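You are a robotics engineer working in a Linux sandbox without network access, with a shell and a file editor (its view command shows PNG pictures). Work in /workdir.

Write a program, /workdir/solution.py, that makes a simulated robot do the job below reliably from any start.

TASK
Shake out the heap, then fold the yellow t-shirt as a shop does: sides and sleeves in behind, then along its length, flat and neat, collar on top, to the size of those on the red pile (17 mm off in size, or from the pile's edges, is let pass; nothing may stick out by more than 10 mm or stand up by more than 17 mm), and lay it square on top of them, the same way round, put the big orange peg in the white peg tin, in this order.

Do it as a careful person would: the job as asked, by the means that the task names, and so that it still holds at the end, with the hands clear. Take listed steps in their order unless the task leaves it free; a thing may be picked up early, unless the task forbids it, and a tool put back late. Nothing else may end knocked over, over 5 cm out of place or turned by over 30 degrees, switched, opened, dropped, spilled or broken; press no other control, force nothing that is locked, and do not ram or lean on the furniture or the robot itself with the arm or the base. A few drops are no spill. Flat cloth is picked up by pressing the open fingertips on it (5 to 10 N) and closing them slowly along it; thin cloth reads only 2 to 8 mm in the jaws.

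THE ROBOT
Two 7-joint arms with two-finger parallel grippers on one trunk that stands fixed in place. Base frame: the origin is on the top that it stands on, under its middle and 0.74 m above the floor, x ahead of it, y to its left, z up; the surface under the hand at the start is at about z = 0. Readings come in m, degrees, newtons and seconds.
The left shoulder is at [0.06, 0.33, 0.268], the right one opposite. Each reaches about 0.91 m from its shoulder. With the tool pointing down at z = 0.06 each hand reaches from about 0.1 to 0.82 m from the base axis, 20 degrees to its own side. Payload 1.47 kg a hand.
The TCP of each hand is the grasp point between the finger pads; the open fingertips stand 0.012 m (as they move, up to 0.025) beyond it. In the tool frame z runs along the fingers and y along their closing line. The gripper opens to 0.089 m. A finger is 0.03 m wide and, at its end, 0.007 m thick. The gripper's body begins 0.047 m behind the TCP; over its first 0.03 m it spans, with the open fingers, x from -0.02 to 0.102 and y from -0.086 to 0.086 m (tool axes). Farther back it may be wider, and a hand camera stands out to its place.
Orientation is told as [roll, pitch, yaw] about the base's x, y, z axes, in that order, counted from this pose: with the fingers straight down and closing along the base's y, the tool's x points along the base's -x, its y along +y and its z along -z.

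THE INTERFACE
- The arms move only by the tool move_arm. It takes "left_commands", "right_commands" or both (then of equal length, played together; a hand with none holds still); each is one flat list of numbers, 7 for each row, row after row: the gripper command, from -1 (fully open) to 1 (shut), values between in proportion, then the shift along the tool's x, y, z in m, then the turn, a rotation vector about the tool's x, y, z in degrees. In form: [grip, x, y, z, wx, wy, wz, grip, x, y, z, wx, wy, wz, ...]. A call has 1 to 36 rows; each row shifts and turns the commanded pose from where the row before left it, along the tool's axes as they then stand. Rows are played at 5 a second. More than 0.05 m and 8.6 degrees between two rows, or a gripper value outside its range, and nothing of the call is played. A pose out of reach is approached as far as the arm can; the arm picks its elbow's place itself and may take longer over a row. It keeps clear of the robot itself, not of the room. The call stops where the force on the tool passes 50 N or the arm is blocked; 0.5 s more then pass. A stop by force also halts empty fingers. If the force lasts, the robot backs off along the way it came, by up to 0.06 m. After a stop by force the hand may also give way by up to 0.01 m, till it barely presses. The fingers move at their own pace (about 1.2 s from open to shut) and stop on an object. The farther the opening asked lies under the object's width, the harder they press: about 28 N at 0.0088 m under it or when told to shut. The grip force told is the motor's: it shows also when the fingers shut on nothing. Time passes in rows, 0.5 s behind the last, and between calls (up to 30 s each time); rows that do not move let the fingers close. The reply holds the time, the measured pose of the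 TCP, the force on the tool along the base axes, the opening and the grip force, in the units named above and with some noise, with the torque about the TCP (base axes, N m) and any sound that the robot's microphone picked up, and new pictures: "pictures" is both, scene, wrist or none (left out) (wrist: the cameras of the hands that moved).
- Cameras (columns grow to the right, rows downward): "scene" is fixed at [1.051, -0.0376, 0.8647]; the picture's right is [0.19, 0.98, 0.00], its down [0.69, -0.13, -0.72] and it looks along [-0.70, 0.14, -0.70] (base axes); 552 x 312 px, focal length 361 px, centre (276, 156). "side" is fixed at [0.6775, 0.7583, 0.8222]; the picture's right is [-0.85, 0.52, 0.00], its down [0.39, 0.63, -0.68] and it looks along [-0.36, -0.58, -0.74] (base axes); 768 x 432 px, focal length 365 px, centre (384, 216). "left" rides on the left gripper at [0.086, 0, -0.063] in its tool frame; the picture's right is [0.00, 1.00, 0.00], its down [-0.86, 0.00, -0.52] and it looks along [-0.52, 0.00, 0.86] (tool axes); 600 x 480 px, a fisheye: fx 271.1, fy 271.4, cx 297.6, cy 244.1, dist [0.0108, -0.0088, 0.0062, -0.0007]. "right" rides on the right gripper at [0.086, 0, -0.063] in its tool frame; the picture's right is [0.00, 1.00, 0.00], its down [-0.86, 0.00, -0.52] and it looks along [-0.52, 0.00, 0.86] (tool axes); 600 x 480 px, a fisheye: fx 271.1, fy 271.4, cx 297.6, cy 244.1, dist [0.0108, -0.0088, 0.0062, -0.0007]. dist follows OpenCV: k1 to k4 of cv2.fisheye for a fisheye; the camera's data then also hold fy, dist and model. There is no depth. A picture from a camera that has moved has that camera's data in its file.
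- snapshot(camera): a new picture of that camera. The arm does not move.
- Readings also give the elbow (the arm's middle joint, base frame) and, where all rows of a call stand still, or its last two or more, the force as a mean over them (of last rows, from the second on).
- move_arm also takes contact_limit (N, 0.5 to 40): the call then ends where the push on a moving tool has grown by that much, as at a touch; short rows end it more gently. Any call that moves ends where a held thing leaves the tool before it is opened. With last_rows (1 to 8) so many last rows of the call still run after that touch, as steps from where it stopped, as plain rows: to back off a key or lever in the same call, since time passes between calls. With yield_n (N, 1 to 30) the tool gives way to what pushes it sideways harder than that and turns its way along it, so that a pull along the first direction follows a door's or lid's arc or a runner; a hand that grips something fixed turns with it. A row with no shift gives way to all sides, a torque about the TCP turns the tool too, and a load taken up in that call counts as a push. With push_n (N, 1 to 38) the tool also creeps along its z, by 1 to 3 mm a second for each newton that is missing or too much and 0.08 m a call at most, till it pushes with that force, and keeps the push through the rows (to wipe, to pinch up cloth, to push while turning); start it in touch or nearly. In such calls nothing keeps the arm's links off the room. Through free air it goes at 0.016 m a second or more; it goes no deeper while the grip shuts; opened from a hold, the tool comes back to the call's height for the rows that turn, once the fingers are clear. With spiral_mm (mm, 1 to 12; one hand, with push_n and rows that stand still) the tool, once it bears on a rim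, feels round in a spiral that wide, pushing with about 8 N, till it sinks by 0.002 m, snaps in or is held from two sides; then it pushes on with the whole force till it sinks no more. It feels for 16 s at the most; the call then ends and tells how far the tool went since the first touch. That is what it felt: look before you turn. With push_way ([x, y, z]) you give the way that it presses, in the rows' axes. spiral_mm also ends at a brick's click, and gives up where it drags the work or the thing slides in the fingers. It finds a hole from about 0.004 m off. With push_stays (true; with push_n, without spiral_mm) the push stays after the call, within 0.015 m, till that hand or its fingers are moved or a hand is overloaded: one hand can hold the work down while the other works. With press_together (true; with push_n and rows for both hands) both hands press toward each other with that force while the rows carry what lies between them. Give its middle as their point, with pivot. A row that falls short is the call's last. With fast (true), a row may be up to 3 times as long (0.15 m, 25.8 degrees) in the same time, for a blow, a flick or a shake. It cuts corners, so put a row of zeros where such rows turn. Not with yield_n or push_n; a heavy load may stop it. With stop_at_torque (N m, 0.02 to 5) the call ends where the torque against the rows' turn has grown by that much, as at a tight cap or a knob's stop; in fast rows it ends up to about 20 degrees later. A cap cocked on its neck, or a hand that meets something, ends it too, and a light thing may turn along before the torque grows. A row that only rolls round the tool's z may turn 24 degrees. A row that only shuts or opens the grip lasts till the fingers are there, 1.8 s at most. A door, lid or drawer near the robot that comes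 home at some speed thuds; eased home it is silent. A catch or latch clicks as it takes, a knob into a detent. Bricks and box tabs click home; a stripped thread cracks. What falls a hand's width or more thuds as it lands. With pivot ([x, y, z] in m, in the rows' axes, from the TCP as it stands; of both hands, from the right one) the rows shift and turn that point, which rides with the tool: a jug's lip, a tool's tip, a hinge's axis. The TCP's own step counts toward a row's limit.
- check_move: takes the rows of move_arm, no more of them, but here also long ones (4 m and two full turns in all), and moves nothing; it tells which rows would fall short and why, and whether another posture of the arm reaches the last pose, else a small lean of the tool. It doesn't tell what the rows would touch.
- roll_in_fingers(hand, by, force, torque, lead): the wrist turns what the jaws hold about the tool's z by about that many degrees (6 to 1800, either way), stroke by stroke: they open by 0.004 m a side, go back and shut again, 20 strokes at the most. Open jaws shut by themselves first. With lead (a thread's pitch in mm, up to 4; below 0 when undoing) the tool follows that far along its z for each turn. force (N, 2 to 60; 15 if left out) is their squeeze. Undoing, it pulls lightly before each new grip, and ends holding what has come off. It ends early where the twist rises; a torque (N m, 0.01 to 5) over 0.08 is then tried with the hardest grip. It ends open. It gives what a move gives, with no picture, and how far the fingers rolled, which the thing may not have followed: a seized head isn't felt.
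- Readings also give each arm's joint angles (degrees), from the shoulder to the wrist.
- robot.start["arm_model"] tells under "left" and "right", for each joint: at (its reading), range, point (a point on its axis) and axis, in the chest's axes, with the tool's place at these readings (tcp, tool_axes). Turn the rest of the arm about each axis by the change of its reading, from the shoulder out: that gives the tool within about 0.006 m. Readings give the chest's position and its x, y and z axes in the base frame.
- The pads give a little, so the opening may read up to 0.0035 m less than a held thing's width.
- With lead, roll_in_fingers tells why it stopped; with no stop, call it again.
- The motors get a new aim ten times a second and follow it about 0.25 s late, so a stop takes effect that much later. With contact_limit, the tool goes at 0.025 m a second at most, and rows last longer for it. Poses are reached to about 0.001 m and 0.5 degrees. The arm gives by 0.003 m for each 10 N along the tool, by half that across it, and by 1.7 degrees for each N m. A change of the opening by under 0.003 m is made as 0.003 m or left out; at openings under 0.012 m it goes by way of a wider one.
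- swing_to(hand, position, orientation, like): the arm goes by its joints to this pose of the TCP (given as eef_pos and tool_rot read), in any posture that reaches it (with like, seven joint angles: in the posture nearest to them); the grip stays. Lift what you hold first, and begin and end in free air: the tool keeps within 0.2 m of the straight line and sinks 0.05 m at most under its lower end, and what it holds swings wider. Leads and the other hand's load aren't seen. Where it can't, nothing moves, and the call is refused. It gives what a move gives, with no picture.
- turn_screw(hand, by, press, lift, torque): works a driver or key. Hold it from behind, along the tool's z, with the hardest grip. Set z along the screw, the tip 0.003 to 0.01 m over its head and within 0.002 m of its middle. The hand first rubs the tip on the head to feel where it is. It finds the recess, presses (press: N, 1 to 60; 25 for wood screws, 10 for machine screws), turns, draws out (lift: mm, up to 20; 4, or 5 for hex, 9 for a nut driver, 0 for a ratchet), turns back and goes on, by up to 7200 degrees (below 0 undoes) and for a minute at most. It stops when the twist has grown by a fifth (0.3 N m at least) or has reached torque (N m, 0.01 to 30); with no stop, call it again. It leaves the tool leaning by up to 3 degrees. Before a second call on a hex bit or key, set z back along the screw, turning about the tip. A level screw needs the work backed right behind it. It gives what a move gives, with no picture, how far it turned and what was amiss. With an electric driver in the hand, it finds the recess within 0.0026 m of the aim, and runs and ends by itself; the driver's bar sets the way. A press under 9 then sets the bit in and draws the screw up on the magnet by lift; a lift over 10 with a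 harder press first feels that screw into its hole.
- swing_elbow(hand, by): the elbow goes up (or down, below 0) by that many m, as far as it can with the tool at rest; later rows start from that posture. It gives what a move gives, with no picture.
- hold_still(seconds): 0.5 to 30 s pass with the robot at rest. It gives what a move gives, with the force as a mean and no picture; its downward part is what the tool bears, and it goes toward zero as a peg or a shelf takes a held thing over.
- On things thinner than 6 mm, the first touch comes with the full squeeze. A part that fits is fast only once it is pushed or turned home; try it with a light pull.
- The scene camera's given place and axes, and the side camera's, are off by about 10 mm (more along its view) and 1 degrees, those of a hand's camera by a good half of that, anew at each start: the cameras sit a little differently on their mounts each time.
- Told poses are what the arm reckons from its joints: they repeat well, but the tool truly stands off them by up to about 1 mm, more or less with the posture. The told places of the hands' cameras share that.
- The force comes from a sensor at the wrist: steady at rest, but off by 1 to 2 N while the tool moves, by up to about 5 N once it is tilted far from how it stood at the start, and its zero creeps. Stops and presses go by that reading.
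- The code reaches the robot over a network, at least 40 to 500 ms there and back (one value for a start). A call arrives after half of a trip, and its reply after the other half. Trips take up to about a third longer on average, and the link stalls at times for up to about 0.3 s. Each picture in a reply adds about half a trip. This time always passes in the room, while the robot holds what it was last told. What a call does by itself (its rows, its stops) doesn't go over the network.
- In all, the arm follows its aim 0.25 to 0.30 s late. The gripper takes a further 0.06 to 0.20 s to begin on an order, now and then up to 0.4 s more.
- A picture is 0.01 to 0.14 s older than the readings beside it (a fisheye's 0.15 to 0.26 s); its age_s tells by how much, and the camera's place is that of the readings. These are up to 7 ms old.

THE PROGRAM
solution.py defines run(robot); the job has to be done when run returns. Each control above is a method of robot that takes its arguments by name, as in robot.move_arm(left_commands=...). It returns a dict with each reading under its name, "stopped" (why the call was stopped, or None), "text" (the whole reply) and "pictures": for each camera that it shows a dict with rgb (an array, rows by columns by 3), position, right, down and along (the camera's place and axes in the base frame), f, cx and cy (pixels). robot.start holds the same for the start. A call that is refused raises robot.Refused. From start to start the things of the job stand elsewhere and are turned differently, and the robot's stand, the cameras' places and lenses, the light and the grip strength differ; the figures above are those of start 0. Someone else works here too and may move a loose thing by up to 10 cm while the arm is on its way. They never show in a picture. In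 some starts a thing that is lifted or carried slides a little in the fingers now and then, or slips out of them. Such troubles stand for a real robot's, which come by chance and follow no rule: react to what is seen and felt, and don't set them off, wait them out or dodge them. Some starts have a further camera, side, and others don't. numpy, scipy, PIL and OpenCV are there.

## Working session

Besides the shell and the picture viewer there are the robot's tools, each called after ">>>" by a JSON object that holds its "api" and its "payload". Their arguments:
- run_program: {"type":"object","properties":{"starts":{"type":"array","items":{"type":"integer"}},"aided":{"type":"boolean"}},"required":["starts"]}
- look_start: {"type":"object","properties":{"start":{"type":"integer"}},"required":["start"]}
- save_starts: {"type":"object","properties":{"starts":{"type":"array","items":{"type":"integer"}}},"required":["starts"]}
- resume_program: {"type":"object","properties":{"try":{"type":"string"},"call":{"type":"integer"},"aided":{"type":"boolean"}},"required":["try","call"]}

Start 0 reads:
clock: 0.0
left_eef_pos: [0.3623, 0.2883, 0.3348]
left_tool_rot: [0.0, 0.0, -0.1]
left_ft_force: [0.0, 0.0, 0.0]
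left_torque: [0.0, 0.0, 0.0]
left_opening: 0.0889
left_grip_force: 0.1
left_joint angles: [64.9, -46.9, -36.6, 128.2, -25.8, 92.2, -143.1]
left_elbow: [0.0099, 0.5108, 0.4992]
right_eef_pos: [0.3884, -0.0489, 0.2894]
right_tool_rot: [0.0, 0.0, -0.1]
right_ft_force: [0.0, 0.0, 0.0]
right_torque: [0.0, 0.0, 0.0]
right_opening: 0.0889
right_grip_force: 0.0
right_joint angles: [36.0, -8.8, 4.2, 116.4, 0.7, 72.5, -139.9]
right_elbow: [0.0632, -0.3231, 0.5659]
chest position: [-0.0, 0.0, 0.268]
chest axes: [[1.0, -0.0004, 0.0], [0.0004, 1.0, 0.0], [0.0, 0.0, 1.0]]
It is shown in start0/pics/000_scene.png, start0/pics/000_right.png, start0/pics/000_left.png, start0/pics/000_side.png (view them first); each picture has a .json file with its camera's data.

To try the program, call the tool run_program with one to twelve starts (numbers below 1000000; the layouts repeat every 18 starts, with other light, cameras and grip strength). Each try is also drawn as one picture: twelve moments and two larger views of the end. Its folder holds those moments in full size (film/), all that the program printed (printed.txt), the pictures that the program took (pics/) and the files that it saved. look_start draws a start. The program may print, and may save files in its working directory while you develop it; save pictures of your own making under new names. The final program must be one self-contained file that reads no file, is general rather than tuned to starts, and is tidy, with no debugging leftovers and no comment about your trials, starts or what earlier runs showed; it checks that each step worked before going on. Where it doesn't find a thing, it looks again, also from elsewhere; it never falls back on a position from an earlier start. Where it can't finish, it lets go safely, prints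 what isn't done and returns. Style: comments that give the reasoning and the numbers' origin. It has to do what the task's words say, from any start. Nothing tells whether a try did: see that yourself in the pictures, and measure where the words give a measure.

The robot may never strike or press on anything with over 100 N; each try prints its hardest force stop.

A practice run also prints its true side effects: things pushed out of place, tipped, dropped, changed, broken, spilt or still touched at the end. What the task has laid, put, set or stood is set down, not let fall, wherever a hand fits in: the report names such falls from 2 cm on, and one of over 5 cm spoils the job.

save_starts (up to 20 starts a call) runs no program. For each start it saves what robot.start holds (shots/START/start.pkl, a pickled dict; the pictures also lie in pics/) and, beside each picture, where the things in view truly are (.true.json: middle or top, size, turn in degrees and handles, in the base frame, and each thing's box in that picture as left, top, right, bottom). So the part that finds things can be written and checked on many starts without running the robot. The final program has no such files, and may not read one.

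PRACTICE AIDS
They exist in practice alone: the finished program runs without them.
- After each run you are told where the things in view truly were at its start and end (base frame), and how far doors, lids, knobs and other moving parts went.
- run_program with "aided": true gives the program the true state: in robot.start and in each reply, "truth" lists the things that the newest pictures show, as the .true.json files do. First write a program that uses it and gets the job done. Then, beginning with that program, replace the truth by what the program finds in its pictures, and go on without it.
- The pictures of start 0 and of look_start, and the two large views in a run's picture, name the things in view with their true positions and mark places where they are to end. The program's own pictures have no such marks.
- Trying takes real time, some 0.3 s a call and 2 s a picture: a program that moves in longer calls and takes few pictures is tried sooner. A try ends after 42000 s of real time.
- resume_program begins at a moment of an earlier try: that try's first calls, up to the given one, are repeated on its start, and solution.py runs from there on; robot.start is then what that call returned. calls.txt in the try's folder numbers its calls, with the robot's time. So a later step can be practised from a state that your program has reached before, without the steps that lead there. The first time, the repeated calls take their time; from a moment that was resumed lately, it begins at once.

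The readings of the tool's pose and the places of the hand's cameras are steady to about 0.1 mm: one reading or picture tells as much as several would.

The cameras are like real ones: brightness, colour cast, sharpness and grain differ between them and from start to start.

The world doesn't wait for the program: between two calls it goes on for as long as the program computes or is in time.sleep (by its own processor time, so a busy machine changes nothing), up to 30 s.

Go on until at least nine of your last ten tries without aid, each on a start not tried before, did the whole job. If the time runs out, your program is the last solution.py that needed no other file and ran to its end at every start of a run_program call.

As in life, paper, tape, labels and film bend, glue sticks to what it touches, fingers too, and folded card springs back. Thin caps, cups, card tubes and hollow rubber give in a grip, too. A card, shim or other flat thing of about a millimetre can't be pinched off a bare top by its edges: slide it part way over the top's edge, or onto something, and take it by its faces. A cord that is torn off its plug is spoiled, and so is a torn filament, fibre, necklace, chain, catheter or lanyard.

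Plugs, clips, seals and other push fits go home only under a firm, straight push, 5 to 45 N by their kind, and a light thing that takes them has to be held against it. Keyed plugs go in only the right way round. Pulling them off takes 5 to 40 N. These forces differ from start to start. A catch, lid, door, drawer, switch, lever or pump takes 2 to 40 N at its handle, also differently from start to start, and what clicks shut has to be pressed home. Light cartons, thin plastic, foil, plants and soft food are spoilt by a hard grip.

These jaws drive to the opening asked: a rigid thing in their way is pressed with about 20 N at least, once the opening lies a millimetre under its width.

```bash
cd /workdir; ls -laR . | head -50; cat start0/pics/*.json; nproc; free -g; python3 -c "import cv2, scipy, numpy; print(cv2.__version__, scipy.__version__, numpy.__version__)"; pip list 2>/dev/null
```

```text
.:
total 16
drwxr-xr-x  4 agent agent 4096 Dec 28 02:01 .
drwxr-xr-x 22 root  root  4096 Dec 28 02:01 ..
drwxr-xr-x  2 agent agent 4096 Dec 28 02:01 pics
drwxr-xr-x  3 agent agent 4096 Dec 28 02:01 start0

./pics:
total 8
drwxr-xr-x 2 agent agent 4096 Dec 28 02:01 .
drwxr-xr-x 4 agent agent 4096 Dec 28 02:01 ..

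./start0:
total 12
drwxr-xr-x 3 agent agent 4096 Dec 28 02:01 .
drwxr-xr-x 4 agent agent 4096 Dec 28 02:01 ..
drwxr-xr-x 2 agent agent 4096 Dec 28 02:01 pics

./start0/pics:
total 1696
drwxr-xr-x 2 agent agent   4096 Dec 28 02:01 .
drwxr-xr-x 3 agent agent   4096 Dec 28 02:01 ..
-rw-r--r-- 1 agent agent    274 Jan  1  1970 000_left.json
-rw-r--r-- 1 agent agent 438571 Jan  1  1970 000_left.png
-rw-r--r-- 1 agent agent    275 Jan  1  1970 000_right.json
-rw-r--r-- 1 agent agent 397791 Jan  1  1970 000_right.png
-rw-r--r-- 1 agent agent    194 Jan  1  1970 000_scene.json
-rw-r--r-- 1 agent agent 277716 Jan  1  1970 000_scene.png
-rw-r--r-- 1 agent agent    197 Jan  1  1970 000_side.json
-rw-r--r-- 1 agent agent 587643 Jan  1  1970 000_side.png
{"position": [0.2763, 0.2887, 0.3983], "right": [0.0015, 1.0, -0.0008], "down": [0.8565, -0.0008, 0.5162], "along": [0.5162, -0.0015, -0.8565], "f": 271.1, "cx": 297.6, "cy": 244.1, "fy": 271.4, "dist": [0.0108, -0.0088, 0.0062, -0.0007], "model": "fisheye", "age_s": 0.174}{"position": [0.3019, -0.0488, 0.3529], "right": [0.0022, 1.0, -0.0013], "down": [0.8567, -0.0012, 0.5158], "along": [0.5158, -0.0022, -0.8567], "f": 271.1, "cx": 297.6, "cy": 244.1, "fy": 271.4, "dist": [0.0108, -0.0088, 0.0062, -0.0007], "model": "fisheye", "age_s": 0.259}{"position": [1.051, -0.0376, 0.8647], "right": [0.19, 0.9818, 0.0], "down": [0.6863, -0.1328, -0.7151], "along": [-0.702, 0.1359, -0.6991], "f": 360.8, "cx": 276.0, "cy": 156.0, "age_s": 0.059}{"position": [0.6775, 0.7583, 0.8222], "right": [-0.8517, 0.524, 0.0], "down": [0.3853, 0.6262, -0.6778], "along": [-0.3552, -0.5773, -0.7352], "f": 364.9, "cx": 384.0, "cy": 216.0, "age_s": 0.063}2
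               total        used        free      shared  buff/cache   available
Mem:               3           0           3           0           0           3
Swap:              0           0           0
4.12.0 1.16.1 2.3.5
```

View /workdir/start0/pics/000_scene.png

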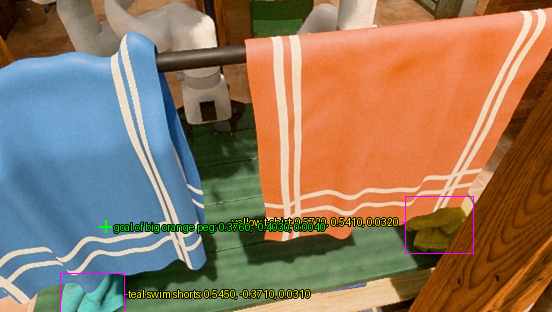

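View /workdir/start0/pics/000_side.png

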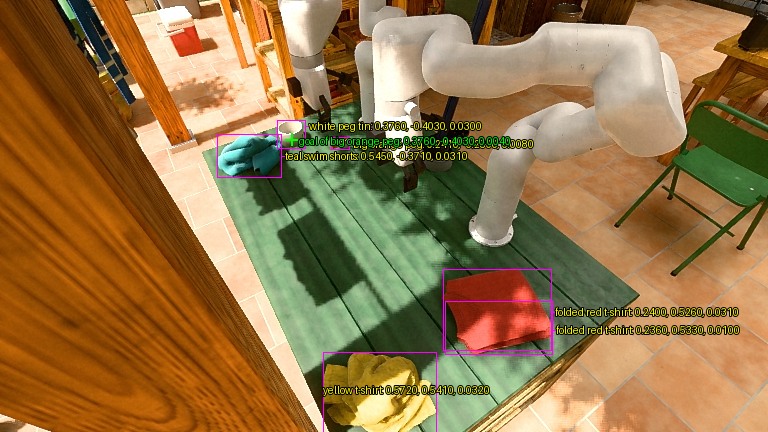

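View /workdir/start0/pics/000_left.png

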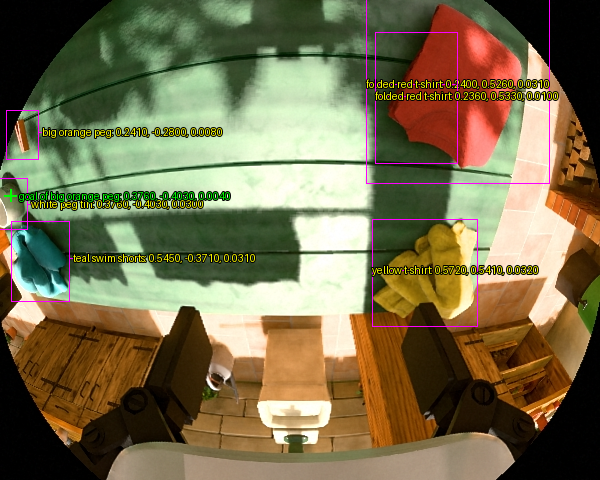

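View /workdir/start0/pics/000_right.png

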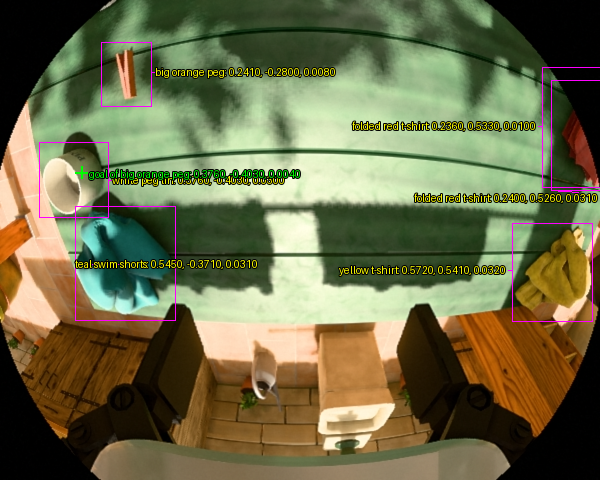

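>>> {"api": "save_starts", "payload": {"starts": [0,1,2,3,4,5,6,7,8,9,10,11,12,13,14,15,16,17]}}

```text
shots/0: start.pkl, pics/000_scene.true.json, pics/000_right.true.json, pics/000_left.true.json, pics/000_side.true.json
shots/1: start.pkl, pics/000_scene.true.json, pics/000_right.true.json, pics/000_left.true.json, pics/000_side.true.json
shots/2: start.pkl, pics/000_scene.true.json, pics/000_right.true.json, pics/000_left.true.json, pics/000_side.true.json
shots/3: start.pkl, pics/000_scene.true.json, pics/000_right.true.json, pics/000_left.true.json, pics/000_side.true.json
shots/4: start.pkl, pics/000_scene.true.json, pics/000_right.true.json, pics/000_left.true.json, pics/000_side.true.json
shots/5: start.pkl, pics/000_scene.true.json, pics/000_right.true.json, pics/000_left.true.json, pics/000_side.true.json
shots/6: start.pkl, pics/000_scene.true.json, pics/000_right.true.json, pics/000_left.true.json, pics/000_side.true.json
shots/7: start.pkl, pics/000_scene.true.json, pics/000_right.true.json, pics/000_left.true.json, pics/000_side.true.json
shots/8: start.pkl, pics/000_scene.true.json, pics/000_right.true.json, pics/000_left.true.json, pics/000_side.true.json
shots/9: start.pkl, pics/000_scene.true.json, pics/000_right.true.json, pics/000_left.true.json, pics/000_side.true.json
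shots/10: start.pkl, pics/000_scene.true.json, pics/000_right.true.json, pics/000_left.true.json, pics/000_side.true.json
shots/11: start.pkl, pics/000_scene.true.json, pics/000_right.true.json, pics/000_left.true.json, pics/000_side.true.json
shots/12: start.pkl, pics/000_scene.true.json, pics/000_right.true.json, pics/000_left.true.json, pics/000_side.true.json
shots/13: start.pkl, pics/000_scene.true.json, pics/000_right.true.json, pics/000_left.true.json, pics/000_side.true.json
shots/14: start.pkl, pics/000_scene.true.json, pics/000_right.true.json, pics/000_left.true.json, pics/000_side.true.json
shots/15: start.pkl, pics/000_scene.true.json, pics/000_right.true.json, pics/000_left.true.json, pics/000_side.true.json
shots/16: start.pkl, pics/000_scene.true.json, pics/000_right.true.json, pics/000_left.true.json, pics/000_side.true.json
shots/17: start.pkl, pics/000_scene.true.json, pics/000_right.true.json, pics/000_left.true.json, pics/000_side.true.json
```

>>> {"api": "look_start", "payload": {"start": 1}}

```text
clock: 0.0
left_eef_pos: [0.3721, 0.2751, 0.3515]
left_tool_rot: [0.0, 0.0, 0.0]
left_ft_force: [0.0, 0.0, 0.0]
left_torque: [0.0, 0.0, 0.0]
left_opening: 0.0889
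left_grip_force: 0.1
left_joint angles: [80.7, -51.4, -42.0, 122.7, -31.9, 98.7, -134.0]
left_elbow: [0.061, 0.537, 0.4812]
right_eef_pos: [0.3874, -0.0579, 0.2937]
right_tool_rot: [0.0, 0.0, 0.0]
right_ft_force: [0.0, 0.0, 0.0]
right_torque: [0.0, 0.0, 0.0]
right_opening: 0.0889
right_grip_force: 0.1
right_joint angles: [35.4, -10.3, 4.0, 117.2, 0.8, 73.1, -140.9]
right_elbow: [0.0569, -0.328, 0.5661]
chest position: [0.0, -0.0002, 0.268]
chest axes: [[1.0, 0.0, 0.0], [0.0, 1.0, 0.0], [0.0, 0.0, 1.0]]
pictures: runs/002_start1/pics/000_scene.png, runs/002_start1/pics/000_right.png, runs/002_start1/pics/000_left.png, runs/002_start1/pics/000_side.png
```

```bash
cd /workdir; python3 -c "
import json,glob
for s in range(18):
    d={}
    for f in glob.glob(f'shots/{s}/pics/*.true.json'):
        j=json.load(open(f))
        L=j if isinstance(j,list) else j.get('things',j)
        for t in L:
            d[(t['name'],str(t.get('middle',t.get('top'))))]=t
    print('---',s)
    for k,t in sorted(d.items()):
        print({a:b for a,b in t.items() if a not in('box','box_px')})
"
```

```text
--- 0
{'name': 'big orange peg', 'centre': [0.241, -0.28, 0.008], 'size': [0.068, 0.018, 0.016], 'yaw': 5.0, 'tilt': 0, 'foot_top_z': [0.0, 0.016]}
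{'name': 'folded red t-shirt', 'centre': [0.236, 0.533, 0.01], 'size': [0.189, 0.229, 0.021], 'yaw': -112.0, 'tilt': 0, 'foot_top_z': [0.0, 0.021]}
{'name': 'teal swim shorts', 'centre': [0.545, -0.371, 0.031], 'corners': [[0.602, -0.463, 0.008], [0.656, -0.381, 0.008], [0.534, -0.257, 0.022], [0.444, -0.409, 0.006]], 'top_z': 0.106, 'own_corners': [[0.502, -0.339, 0.001], [0.531, -0.451, 0.001], [0.578, -0.413, 0.004], [0.599, -0.378, 0.001]], 'lies_open': 0.24, 'neck': [0.655, -0.394, 0.02]}
{'name': 'white peg tin', 'centre': [0.376, -0.403, 0.03], 'size': [0.09, 0.09, 0.06], 'yaw': -98.0, 'tilt': 0, 'foot_top_z': [0.0, 0.06]}
{'name': 'white peg tin', 'top': [0.376, -0.403, 0.004], 'size': [0.058, 0.058], 'yaw': 172.0}
{'name': 'yellow t-shirt', 'centre': [0.572, 0.541, 0.032], 'corners': [[0.634, 0.43, 0.008], [0.676, 0.51, 0.002], [0.489, 0.631, 0.004], [0.466, 0.579, 0.004]], 'top_z': 0.111, 'own_corners': [[0.494, 0.527, 0.001], [0.565, 0.544, 0.001], [0.633, 0.45, 0.001], [0.508, 0.611, 0.001]], 'lies_open': 0.2, 'neck': [0.658, 0.529, 0.005]}
--- 1
{'name': 'big orange peg', 'centre': [0.297, -0.254, 0.008], 'size': [0.068, 0.018, 0.016], 'yaw': -26.0, 'tilt': 0, 'foot_top_z': [0.0, 0.016]}
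{'name': 'folded red t-shirt', 'centre': [0.321, 0.523, 0.01], 'size': [0.189, 0.229, 0.021], 'yaw': -68.0, 'tilt': 0, 'foot_top_z': [0.0, 0.021]}
{'name': 'white peg tin', 'centre': [0.372, -0.382, 0.03], 'size': [0.09, 0.09, 0.06], 'yaw': -73.0, 'tilt': 0, 'foot_top_z': [0.0, 0.06]}
{'name': 'white peg tin', 'top': [0.372, -0.382, 0.004], 'size': [0.058, 0.058], 'yaw': -163.0}
{'name': 'yellow t-shirt', 'centre': [0.58, 0.581, 0.032], 'corners': [[0.635, 0.466, 0.008], [0.682, 0.543, 0.002], [0.504, 0.677, 0.003], [0.477, 0.627, 0.004]], 'top_z': 0.111, 'own_corners': [[0.502, 0.573, 0.001], [0.574, 0.585, 0.001], [0.635, 0.486, 0.001], [0.521, 0.655, 0.001]], 'lies_open': 0.2, 'neck': [0.665, 0.563, 0.005]}
--- 2
{'name': 'big orange peg', 'centre': [0.212, -0.23, 0.008], 'size': [0.068, 0.018, 0.016], 'yaw': 10.0, 'tilt': 0, 'foot_top_z': [0.0, 0.016]}
{'name': 'orange hand towel', 'centre': [0.74, 0.152, 0.573], 'corners': [[0.731, -0.004, 0.713], [0.75, -0.005, 0.702], [0.748, 0.302, 0.538], [0.734, 0.308, 0.557]], 'top_z': 0.721, 'own_corners': [[0.736, 0.301, 0.428], [0.722, 0.008, 0.423], [0.743, 0.004, 0.432], [0.748, 0.301, 0.427]], 'lies_open': 0.05}
{'name': 'white peg tin', 'top': [0.324, -0.349, 0.004], 'size': [0.058, 0.058], 'yaw': 161.0}
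{'name': 'yellow t-shirt', 'centre': [0.523, 0.472, 0.032], 'corners': [[0.548, 0.348, 0.008], [0.612, 0.411, 0.002], [0.471, 0.583, 0.003], [0.433, 0.541, 0.004]], 'top_z': 0.111, 'own_corners': [[0.444, 0.482, 0.001], [0.517, 0.477, 0.001], [0.553, 0.366, 0.001], [0.483, 0.558, 0.001]], 'lies_open': 0.21, 'neck': [0.601, 0.435, 0.005]}
--- 3
{'name': 'big orange peg', 'centre': [0.297, -0.214, 0.008], 'size': [0.068, 0.018, 0.016], 'yaw': 7.0, 'tilt': 0, 'foot_top_z': [0.0, 0.016]}
{'name': 'folded red t-shirt', 'centre': [0.329, 0.58, 0.01], 'size': [0.189, 0.229, 0.021], 'yaw': -93.0, 'tilt': 0, 'foot_top_z': [0.0, 0.021]}
{'name': 'teal swim shorts', 'centre': [0.595, -0.321, 0.031], 'corners': [[0.652, -0.413, 0.008], [0.706, -0.331, 0.008], [0.584, -0.207, 0.022], [0.494, -0.359, 0.006]], 'top_z': 0.106, 'own_corners': [[0.552, -0.289, 0.001], [0.581, -0.401, 0.001], [0.628, -0.363, 0.004], [0.649, -0.329, 0.001]], 'lies_open': 0.24, 'neck': [0.705, -0.344, 0.02]}
{'name': 'white peg tin', 'centre': [0.399, -0.333, 0.03], 'size': [0.09, 0.09, 0.06], 'yaw': -83.0, 'tilt': 0, 'foot_top_z': [0.0, 0.06]}
{'name': 'white peg tin', 'top': [0.399, -0.333, 0.004], 'size': [0.058, 0.058], 'yaw': -173.0}
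{'name': 'yellow t-shirt', 'centre': [0.621, 0.594, 0.032], 'corners': [[0.664, 0.474, 0.008], [0.718, 0.546, 0.002], [0.553, 0.696, 0.003], [0.522, 0.648, 0.004]], 'top_z': 0.111, 'own_corners': [[0.541, 0.592, 0.001], [0.614, 0.598, 0.001], [0.667, 0.494, 0.001], [0.568, 0.673, 0.001]], 'lies_open': 0.21, 'neck': [0.704, 0.568, 0.005]}
--- 4
{'name': 'big orange peg', 'centre': [0.309, -0.285, 0.008], 'size': [0.068, 0.018, 0.016], 'yaw': -2.0, 'tilt': 0, 'foot_top_z': [0.0, 0.016]}
{'name': 'folded red t-shirt', 'centre': [0.299, 0.537, 0.01], 'size': [0.189, 0.229, 0.021], 'yaw': -105.0, 'tilt': 0, 'foot_top_z': [0.0, 0.021]}
{'name': 'white peg tin', 'centre': [0.42, -0.354, 0.03], 'size': [0.09, 0.09, 0.06], 'yaw': -61.0, 'tilt': 0, 'foot_top_z': [0.0, 0.06]}
{'name': 'white peg tin', 'top': [0.42, -0.354, 0.004], 'size': [0.058, 0.058], 'yaw': -151.0}
{'name': 'yellow t-shirt', 'centre': [0.595, 0.464, 0.032], 'corners': [[0.613, 0.338, 0.008], [0.681, 0.397, 0.002], [0.55, 0.578, 0.003], [0.51, 0.538, 0.004]], 'top_z': 0.111, 'own_corners': [[0.517, 0.479, 0.001], [0.59, 0.469, 0.001], [0.619, 0.356, 0.001], [0.561, 0.552, 0.001]], 'lies_open': 0.2, 'neck': [0.671, 0.422, 0.005]}
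--- 5
{'name': 'big orange peg', 'centre': [0.311, -0.439, 0.008], 'size': [0.068, 0.018, 0.016], 'yaw': 1.0, 'tilt': 0, 'foot_top_z': [0.0, 0.016]}
{'name': 'white peg tin', 'top': [0.341, -0.543, 0.004], 'size': [0.058, 0.058], 'yaw': 21.0}
{'name': 'yellow t-shirt', 'centre': [0.596, 0.315, 0.032], 'corners': [[0.653, 0.201, 0.008], [0.699, 0.279, 0.002], [0.518, 0.409, 0.003], [0.492, 0.358, 0.004]], 'top_z': 0.111, 'own_corners': [[0.518, 0.305, 0.001], [0.589, 0.318, 0.001], [0.653, 0.221, 0.001], [0.536, 0.388, 0.001]], 'lies_open': 0.21, 'neck': [0.682, 0.299, 0.005]}
--- 6
{'name': 'big orange peg', 'centre': [0.312, -0.164, 0.008], 'size': [0.068, 0.018, 0.016], 'yaw': -1.0, 'tilt': 0, 'foot_top_z': [0.0, 0.016]}
{'name': 'teal swim shorts', 'centre': [0.595, -0.271, 0.031], 'corners': [[0.652, -0.363, 0.008], [0.706, -0.281, 0.008], [0.584, -0.157, 0.022], [0.494, -0.309, 0.006]], 'top_z': 0.106, 'own_corners': [[0.552, -0.239, 0.001], [0.581, -0.351, 0.001], [0.628, -0.313, 0.004], [0.649, -0.279, 0.001]], 'lies_open': 0.24, 'neck': [0.705, -0.294, 0.02]}
{'name': 'white peg tin', 'centre': [0.39, -0.268, 0.03], 'size': [0.09, 0.09, 0.06], 'yaw': -93.0, 'tilt': 0, 'foot_top_z': [0.0, 0.06]}
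{'name': 'white peg tin', 'top': [0.39, -0.268, 0.004], 'size': [0.058, 0.058], 'yaw': 177.0}
{'name': 'yellow t-shirt', 'centre': [0.579, 0.568, 0.032], 'corners': [[0.634, 0.454, 0.008], [0.68, 0.531, 0.002], [0.501, 0.663, 0.003], [0.474, 0.612, 0.004]], 'top_z': 0.111, 'own_corners': [[0.5, 0.558, 0.001], [0.572, 0.571, 0.001], [0.635, 0.473, 0.001], [0.519, 0.641, 0.001]], 'lies_open': 0.21, 'neck': [0.664, 0.551, 0.005]}
--- 7
{'name': 'big orange peg', 'centre': [0.259, -0.231, 0.008], 'size': [0.068, 0.018, 0.016], 'yaw': 14.0, 'tilt': 0, 'foot_top_z': [0.0, 0.016]}
{'name': 'folded red t-shirt', 'centre': [0.285, 0.526, 0.01], 'size': [0.189, 0.229, 0.021], 'yaw': -85.0, 'tilt': 0, 'foot_top_z': [0.0, 0.021]}
{'name': 'white peg tin', 'centre': [0.331, -0.358, 0.03], 'size': [0.09, 0.09, 0.06], 'yaw': -88.0, 'tilt': 0, 'foot_top_z': [0.0, 0.06]}
{'name': 'white peg tin', 'top': [0.331, -0.358, 0.004], 'size': [0.058, 0.058], 'yaw': -178.0}
{'name': 'yellow t-shirt', 'centre': [0.564, 0.561, 0.032], 'corners': [[0.61, 0.442, 0.008], [0.663, 0.515, 0.002], [0.495, 0.662, 0.004], [0.465, 0.614, 0.004]], 'top_z': 0.111, 'own_corners': [[0.485, 0.558, 0.001], [0.558, 0.565, 0.001], [0.612, 0.461, 0.001], [0.511, 0.639, 0.001]], 'lies_open': 0.21, 'neck': [0.648, 0.537, 0.005]}
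--- 8
{'name': 'big orange peg', 'centre': [0.311, -0.376, 0.008], 'size': [0.068, 0.018, 0.016], 'yaw': 3.0, 'tilt': 0, 'foot_top_z': [0.0, 0.016]}
{'name': 'folded red t-shirt', 'centre': [0.346, 0.335, 0.01], 'size': [0.189, 0.229, 0.021], 'yaw': -108.0, 'tilt': 0, 'foot_top_z': [0.0, 0.021]}
{'name': 'white peg tin', 'centre': [0.398, -0.558, 0.03], 'size': [0.09, 0.09, 0.06], 'yaw': -89.0, 'tilt': 0, 'foot_top_z': [0.0, 0.06]}
{'name': 'white peg tin', 'top': [0.398, -0.558, 0.004], 'size': [0.058, 0.058], 'yaw': -179.0}
{'name': 'yellow t-shirt', 'centre': [0.582, 0.424, 0.032], 'corners': [[0.625, 0.304, 0.008], [0.679, 0.376, 0.002], [0.514, 0.526, 0.003], [0.483, 0.479, 0.004]], 'top_z': 0.111, 'own_corners': [[0.502, 0.422, 0.001], [0.575, 0.428, 0.001], [0.627, 0.324, 0.001], [0.529, 0.503, 0.001]], 'lies_open': 0.21, 'neck': [0.664, 0.398, 0.005]}
--- 9
{'name': 'big orange peg', 'centre': [0.301, -0.406, 0.008], 'size': [0.068, 0.018, 0.016], 'yaw': -10.0, 'tilt': 0, 'foot_top_z': [0.0, 0.016]}
{'name': 'folded red t-shirt', 'centre': [0.287, 0.402, 0.01], 'size': [0.189, 0.229, 0.021], 'yaw': -80.0, 'tilt': 0, 'foot_top_z': [0.0, 0.021]}
{'name': 'teal swim shorts', 'centre': [0.595, -0.521, 0.031], 'corners': [[0.652, -0.613, 0.008], [0.706, -0.531, 0.008], [0.584, -0.407, 0.022], [0.494, -0.559, 0.006]], 'top_z': 0.106, 'own_corners': [[0.552, -0.489, 0.001], [0.581, -0.601, 0.001], [0.628, -0.563, 0.004], [0.648, -0.529, 0.001]], 'lies_open': 0.24, 'neck': [0.705, -0.544, 0.02]}
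{'name': 'white peg tin', 'centre': [0.366, -0.536, 0.03], 'size': [0.09, 0.09, 0.06], 'yaw': -114.0, 'tilt': 0, 'foot_top_z': [0.0, 0.06]}
{'name': 'white peg tin', 'top': [0.366, -0.536, 0.004], 'size': [0.058, 0.058], 'yaw': 156.0}
{'name': 'yellow t-shirt', 'centre': [0.605, 0.409, 0.032], 'corners': [[0.653, 0.291, 0.008], [0.704, 0.365, 0.002], [0.534, 0.508, 0.003], [0.504, 0.46, 0.004]], 'top_z': 0.111, 'own_corners': [[0.526, 0.404, 0.001], [0.598, 0.413, 0.001], [0.655, 0.311, 0.001], [0.55, 0.486, 0.001]], 'lies_open': 0.21, 'neck': [0.689, 0.387, 0.005]}
--- 10
{'name': 'big orange peg', 'centre': [0.155, -0.18, 0.008], 'size': [0.068, 0.018, 0.016], 'yaw': -3.0, 'tilt': 0, 'foot_top_z': [0.0, 0.016]}
{'name': 'folded red t-shirt', 'centre': [0.161, 0.651, 0.01], 'size': [0.189, 0.229, 0.021], 'yaw': -92.0, 'tilt': 0, 'foot_top_z': [0.0, 0.021]}
{'name': 'orange hand towel', 'centre': [0.69, 0.253, 0.573], 'corners': [[0.681, 0.096, 0.713], [0.7, 0.095, 0.702], [0.698, 0.402, 0.538], [0.684, 0.409, 0.557]], 'top_z': 0.721, 'own_corners': [[0.686, 0.402, 0.428], [0.672, 0.108, 0.423], [0.693, 0.104, 0.432], [0.698, 0.401, 0.427]], 'lies_open': 0.05}
{'name': 'teal swim shorts', 'centre': [0.445, -0.27, 0.031], 'corners': [[0.502, -0.363, 0.008], [0.556, -0.281, 0.008], [0.434, -0.157, 0.022], [0.344, -0.308, 0.006]], 'top_z': 0.106, 'own_corners': [[0.402, -0.239, 0.001], [0.432, -0.351, 0.001], [0.478, -0.312, 0.004], [0.499, -0.278, 0.001]], 'lies_open': 0.24, 'neck': [0.555, -0.294, 0.02]}
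{'name': 'white peg tin', 'centre': [0.266, -0.276, 0.03], 'size': [0.09, 0.09, 0.06], 'yaw': -109.0, 'tilt': 0, 'foot_top_z': [0.0, 0.06]}
{'name': 'white peg tin', 'top': [0.266, -0.276, 0.004], 'size': [0.058, 0.058], 'yaw': 161.0}
{'name': 'yellow t-shirt', 'centre': [0.442, 0.661, 0.032], 'corners': [[0.504, 0.55, 0.008], [0.546, 0.629, 0.002], [0.359, 0.75, 0.003], [0.335, 0.699, 0.004]], 'top_z': 0.111, 'own_corners': [[0.364, 0.646, 0.001], [0.435, 0.663, 0.001], [0.503, 0.569, 0.001], [0.378, 0.73, 0.001]], 'lies_open': 0.2, 'neck': [0.528, 0.649, 0.005]}
--- 11
{'name': 'big orange peg', 'centre': [0.297, -0.511, 0.008], 'size': [0.068, 0.018, 0.016], 'yaw': -9.0, 'tilt': 0, 'foot_top_z': [0.0, 0.016]}
{'name': 'folded red t-shirt', 'centre': [0.339, 0.27, 0.01], 'size': [0.189, 0.229, 0.021], 'yaw': -96.0, 'tilt': 0, 'foot_top_z': [0.0, 0.021]}
{'name': 'white peg tin', 'centre': [0.368, -0.626, 0.03], 'size': [0.09, 0.09, 0.06], 'yaw': -128.0, 'tilt': 0, 'foot_top_z': [0.0, 0.06]}
{'name': 'white peg tin', 'top': [0.368, -0.626, 0.004], 'size': [0.058, 0.058], 'yaw': 142.0}
{'name': 'yellow t-shirt', 'centre': [0.585, 0.316, 0.032], 'corners': [[0.604, 0.19, 0.008], [0.671, 0.25, 0.002], [0.54, 0.429, 0.003], [0.499, 0.39, 0.004]], 'top_z': 0.111, 'own_corners': [[0.507, 0.331, 0.001], [0.58, 0.321, 0.001], [0.61, 0.209, 0.001], [0.55, 0.404, 0.001]], 'lies_open': 0.21, 'neck': [0.661, 0.274, 0.005]}
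--- 12
{'name': 'big orange peg', 'centre': [0.259, -0.538, 0.008], 'size': [0.068, 0.018, 0.016], 'yaw': -23.0, 'tilt': 0, 'foot_top_z': [0.0, 0.016]}
{'name': 'folded red t-shirt', 'centre': [0.293, 0.2, 0.01], 'size': [0.189, 0.229, 0.021], 'yaw': -79.0, 'tilt': 0, 'foot_top_z': [0.0, 0.021]}
{'name': 'orange hand towel', 'centre': [0.79, -0.148, 0.573], 'corners': [[0.781, -0.304, 0.713], [0.8, -0.305, 0.702], [0.798, 0.002, 0.538], [0.784, 0.008, 0.557]], 'top_z': 0.721, 'own_corners': [[0.786, 0.001, 0.428], [0.772, -0.292, 0.423], [0.793, -0.296, 0.432], [0.798, 0.001, 0.427]], 'lies_open': 0.05}
{'name': 'white peg tin', 'centre': [0.297, -0.671, 0.03], 'size': [0.09, 0.09, 0.06], 'yaw': -34.0, 'tilt': 0, 'foot_top_z': [0.0, 0.06]}
{'name': 'white peg tin', 'top': [0.297, -0.671, 0.004], 'size': [0.058, 0.058], 'yaw': -124.0}
{'name': 'yellow t-shirt', 'centre': [0.559, 0.18, 0.032], 'corners': [[0.611, 0.064, 0.008], [0.659, 0.14, 0.002], [0.484, 0.277, 0.003], [0.456, 0.227, 0.004]], 'top_z': 0.111, 'own_corners': [[0.48, 0.173, 0.001], [0.552, 0.184, 0.001], [0.612, 0.083, 0.001], [0.501, 0.255, 0.001]], 'lies_open': 0.21, 'neck': [0.643, 0.161, 0.005]}
--- 13
{'name': 'big orange peg', 'centre': [0.248, -0.556, 0.008], 'size': [0.068, 0.018, 0.016], 'yaw': 19.0, 'tilt': 0, 'foot_top_z': [0.0, 0.016]}
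{'name': 'folded red t-shirt', 'centre': [0.286, 0.222, 0.01], 'size': [0.189, 0.229, 0.021], 'yaw': -105.0, 'tilt': 0, 'foot_top_z': [0.0, 0.021]}
{'name': 'white peg tin', 'centre': [0.294, -0.683, 0.03], 'size': [0.09, 0.09, 0.06], 'yaw': 20.0, 'tilt': 0, 'foot_top_z': [0.0, 0.06]}
{'name': 'white peg tin', 'top': [0.294, -0.683, 0.004], 'size': [0.058, 0.058], 'yaw': -70.0}
{'name': 'yellow t-shirt', 'centre': [0.541, 0.174, 0.032], 'corners': [[0.565, 0.049, 0.008], [0.63, 0.112, 0.002], [0.49, 0.285, 0.003], [0.452, 0.244, 0.004]], 'top_z': 0.111, 'own_corners': [[0.462, 0.185, 0.001], [0.535, 0.179, 0.001], [0.57, 0.068, 0.001], [0.502, 0.26, 0.001]], 'lies_open': 0.21, 'neck': [0.619, 0.136, 0.005]}
--- 14
{'name': 'big orange peg', 'centre': [0.201, -0.185, 0.008], 'size': [0.068, 0.018, 0.016], 'yaw': -3.0, 'tilt': 0, 'foot_top_z': [0.0, 0.016]}
{'name': 'folded red t-shirt', 'centre': [0.233, 0.606, 0.01], 'size': [0.189, 0.229, 0.021], 'yaw': -85.0, 'tilt': 0, 'foot_top_z': [0.0, 0.021]}
{'name': 'teal swim shorts', 'centre': [0.495, -0.32, 0.031], 'corners': [[0.552, -0.413, 0.008], [0.606, -0.331, 0.008], [0.484, -0.207, 0.022], [0.394, -0.358, 0.006]], 'top_z': 0.106, 'own_corners': [[0.452, -0.289, 0.001], [0.482, -0.401, 0.001], [0.528, -0.362, 0.004], [0.549, -0.328, 0.001]], 'lies_open': 0.24, 'neck': [0.605, -0.344, 0.02]}
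{'name': 'white peg tin', 'centre': [0.3, -0.32, 0.03], 'size': [0.09, 0.09, 0.06], 'yaw': -55.0, 'tilt': 0, 'foot_top_z': [0.0, 0.06]}
{'name': 'white peg tin', 'top': [0.3, -0.32, 0.004], 'size': [0.058, 0.058], 'yaw': -145.0}
{'name': 'yellow t-shirt', 'centre': [0.526, 0.562, 0.032], 'corners': [[0.572, 0.444, 0.008], [0.625, 0.517, 0.002], [0.457, 0.663, 0.003], [0.426, 0.615, 0.004]], 'top_z': 0.111, 'own_corners': [[0.447, 0.559, 0.001], [0.519, 0.566, 0.001], [0.574, 0.463, 0.001], [0.472, 0.64, 0.001]], 'lies_open': 0.21, 'neck': [0.61, 0.538, 0.005]}
--- 15
{'name': 'big orange peg', 'centre': [0.292, -0.411, 0.008], 'size': [0.068, 0.018, 0.016], 'yaw': -15.0, 'tilt': 0, 'foot_top_z': [0.0, 0.016]}
{'name': 'folded red t-shirt', 'centre': [0.287, 0.38, 0.01], 'size': [0.189, 0.229, 0.021], 'yaw': -86.0, 'tilt': 0, 'foot_top_z': [0.0, 0.021]}
{'name': 'white peg tin', 'top': [0.344, -0.507, 0.004], 'size': [0.058, 0.058], 'yaw': -157.0}
{'name': 'yellow t-shirt', 'centre': [0.616, 0.438, 0.032], 'corners': [[0.664, 0.32, 0.008], [0.715, 0.394, 0.002], [0.545, 0.538, 0.003], [0.515, 0.489, 0.004]], 'top_z': 0.111, 'own_corners': [[0.537, 0.434, 0.001], [0.609, 0.442, 0.001], [0.665, 0.339, 0.001], [0.561, 0.515, 0.001]], 'lies_open': 0.21, 'neck': [0.7, 0.415, 0.005]}
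--- 16
{'name': 'big orange peg', 'centre': [0.296, -0.533, 0.008], 'size': [0.068, 0.018, 0.016], 'yaw': -4.0, 'tilt': 0, 'foot_top_z': [0.0, 0.016]}
{'name': 'orange hand towel', 'centre': [0.84, -0.097, 0.573], 'corners': [[0.831, -0.254, 0.713], [0.85, -0.255, 0.702], [0.848, 0.052, 0.538], [0.834, 0.059, 0.557]], 'top_z': 0.721, 'own_corners': [[0.836, 0.052, 0.428], [0.822, -0.242, 0.423], [0.843, -0.246, 0.432], [0.848, 0.051, 0.427]], 'lies_open': 0.05}
{'name': 'white peg tin', 'centre': [0.433, -0.628, 0.03], 'size': [0.09, 0.09, 0.06], 'yaw': -86.0, 'tilt': 0, 'foot_top_z': [0.0, 0.06]}
{'name': 'white peg tin', 'top': [0.433, -0.628, 0.004], 'size': [0.058, 0.058], 'yaw': -176.0}
{'name': 'yellow t-shirt', 'centre': [0.605, 0.315, 0.032], 'corners': [[0.625, 0.19, 0.008], [0.692, 0.25, 0.002], [0.558, 0.428, 0.003], [0.518, 0.388, 0.004]], 'top_z': 0.111, 'own_corners': [[0.527, 0.329, 0.001], [0.599, 0.32, 0.001], [0.631, 0.208, 0.001], [0.569, 0.403, 0.001]], 'lies_open': 0.21, 'neck': [0.682, 0.275, 0.005]}
--- 17
{'name': 'big orange peg', 'centre': [0.257, -0.135, 0.008], 'size': [0.068, 0.018, 0.016], 'yaw': -9.0, 'tilt': 0, 'foot_top_z': [0.0, 0.016]}
{'name': 'folded red t-shirt', 'centre': [0.281, 0.623, 0.01], 'size': [0.189, 0.229, 0.021], 'yaw': -64.0, 'tilt': 0, 'foot_top_z': [0.0, 0.021]}
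{'name': 'teal swim shorts', 'centre': [0.545, -0.271, 0.031], 'corners': [[0.602, -0.363, 0.008], [0.656, -0.281, 0.008], [0.534, -0.157, 0.022], [0.444, -0.309, 0.006]], 'top_z': 0.106, 'own_corners': [[0.502, -0.239, 0.001], [0.531, -0.351, 0.001], [0.578, -0.313, 0.004], [0.599, -0.278, 0.001]], 'lies_open': 0.24, 'neck': [0.655, -0.294, 0.02]}
{'name': 'white peg tin', 'top': [0.315, -0.302, 0.004], 'size': [0.058, 0.058], 'yaw': -172.0}
{'name': 'yellow t-shirt', 'centre': [0.557, 0.663, 0.032], 'corners': [[0.617, 0.551, 0.008], [0.66, 0.63, 0.002], [0.477, 0.755, 0.004], [0.452, 0.704, 0.004]], 'top_z': 0.111, 'own_corners': [[0.479, 0.651, 0.001], [0.55, 0.666, 0.001], [0.616, 0.57, 0.001], [0.495, 0.734, 0.001]], 'lies_open': 0.2, 'neck': [0.643, 0.649, 0.005]}
```

```bash
cd /workdir; mkdir -p tools view; cat > tools/montage.py <<'E'
import sys, cv2, numpy as np
def montage(files, out, cols=3, scale=1.0, labels=None):
    ims=[cv2.imread(f) if isinstance(f,str) else f for f in files]
    h=max(i.shape[0] for i in ims); w=max(i.shape[1] for i in ims)
    h=int(h*scale); w=int(w*scale)
    rows=(len(ims)+cols-1)//cols
    M=np.zeros((rows*h,cols*w,3),np.uint8)
    for k,i in enumerate(ims):
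        if scale!=1: i=cv2.resize(i,None,fx=scale,fy=scale,interpolation=cv2.INTER_AREA if scale<1 else cv2.INTER_CUBIC)
        i=i[:h,:w].copy()
        lab=labels[k] if labels else (files[k].split('/')[-1] if isinstance(files[k],str) else str(k))
        cv2.putText(i,lab,(3,14),cv2.FONT_HERSHEY_SIMPLEX,0.45,(0,0,0),3);cv2.putText(i,lab,(3,14),cv2.FONT_HERSHEY_SIMPLEX,0.45,(255,255,255),1)
        M[(k//cols)*h:(k//cols)*h+i.shape[0],(k%cols)*w:(k%cols)*w+i.shape[1]]=i
    cv2.imwrite(out,M)
if __name__=='__main__':
    montage(sys.argv[4:],sys.argv[1],int(sys.argv[2]),float(sys.argv[3]))
E
python3 -c "
import sys; sys.path.insert(0,'tools')
from montage import *
montage([f'shots/{s}/pics/000_left.png' for s in range(18)],'view/left.png',5,0.6,[str(s) for s in range(18)])
montage([f'shots/{s}/pics/000_scene.png' for s in range(18)],'view/scene.png',4,0.7,[str(s) for s in range(18)])
montage([f'shots/{s}/pics/000_side.png' for s in range(18)],'view/side.png',4,0.55,[str(s) for s in range(18)])
"
```

```text
(no output)
```

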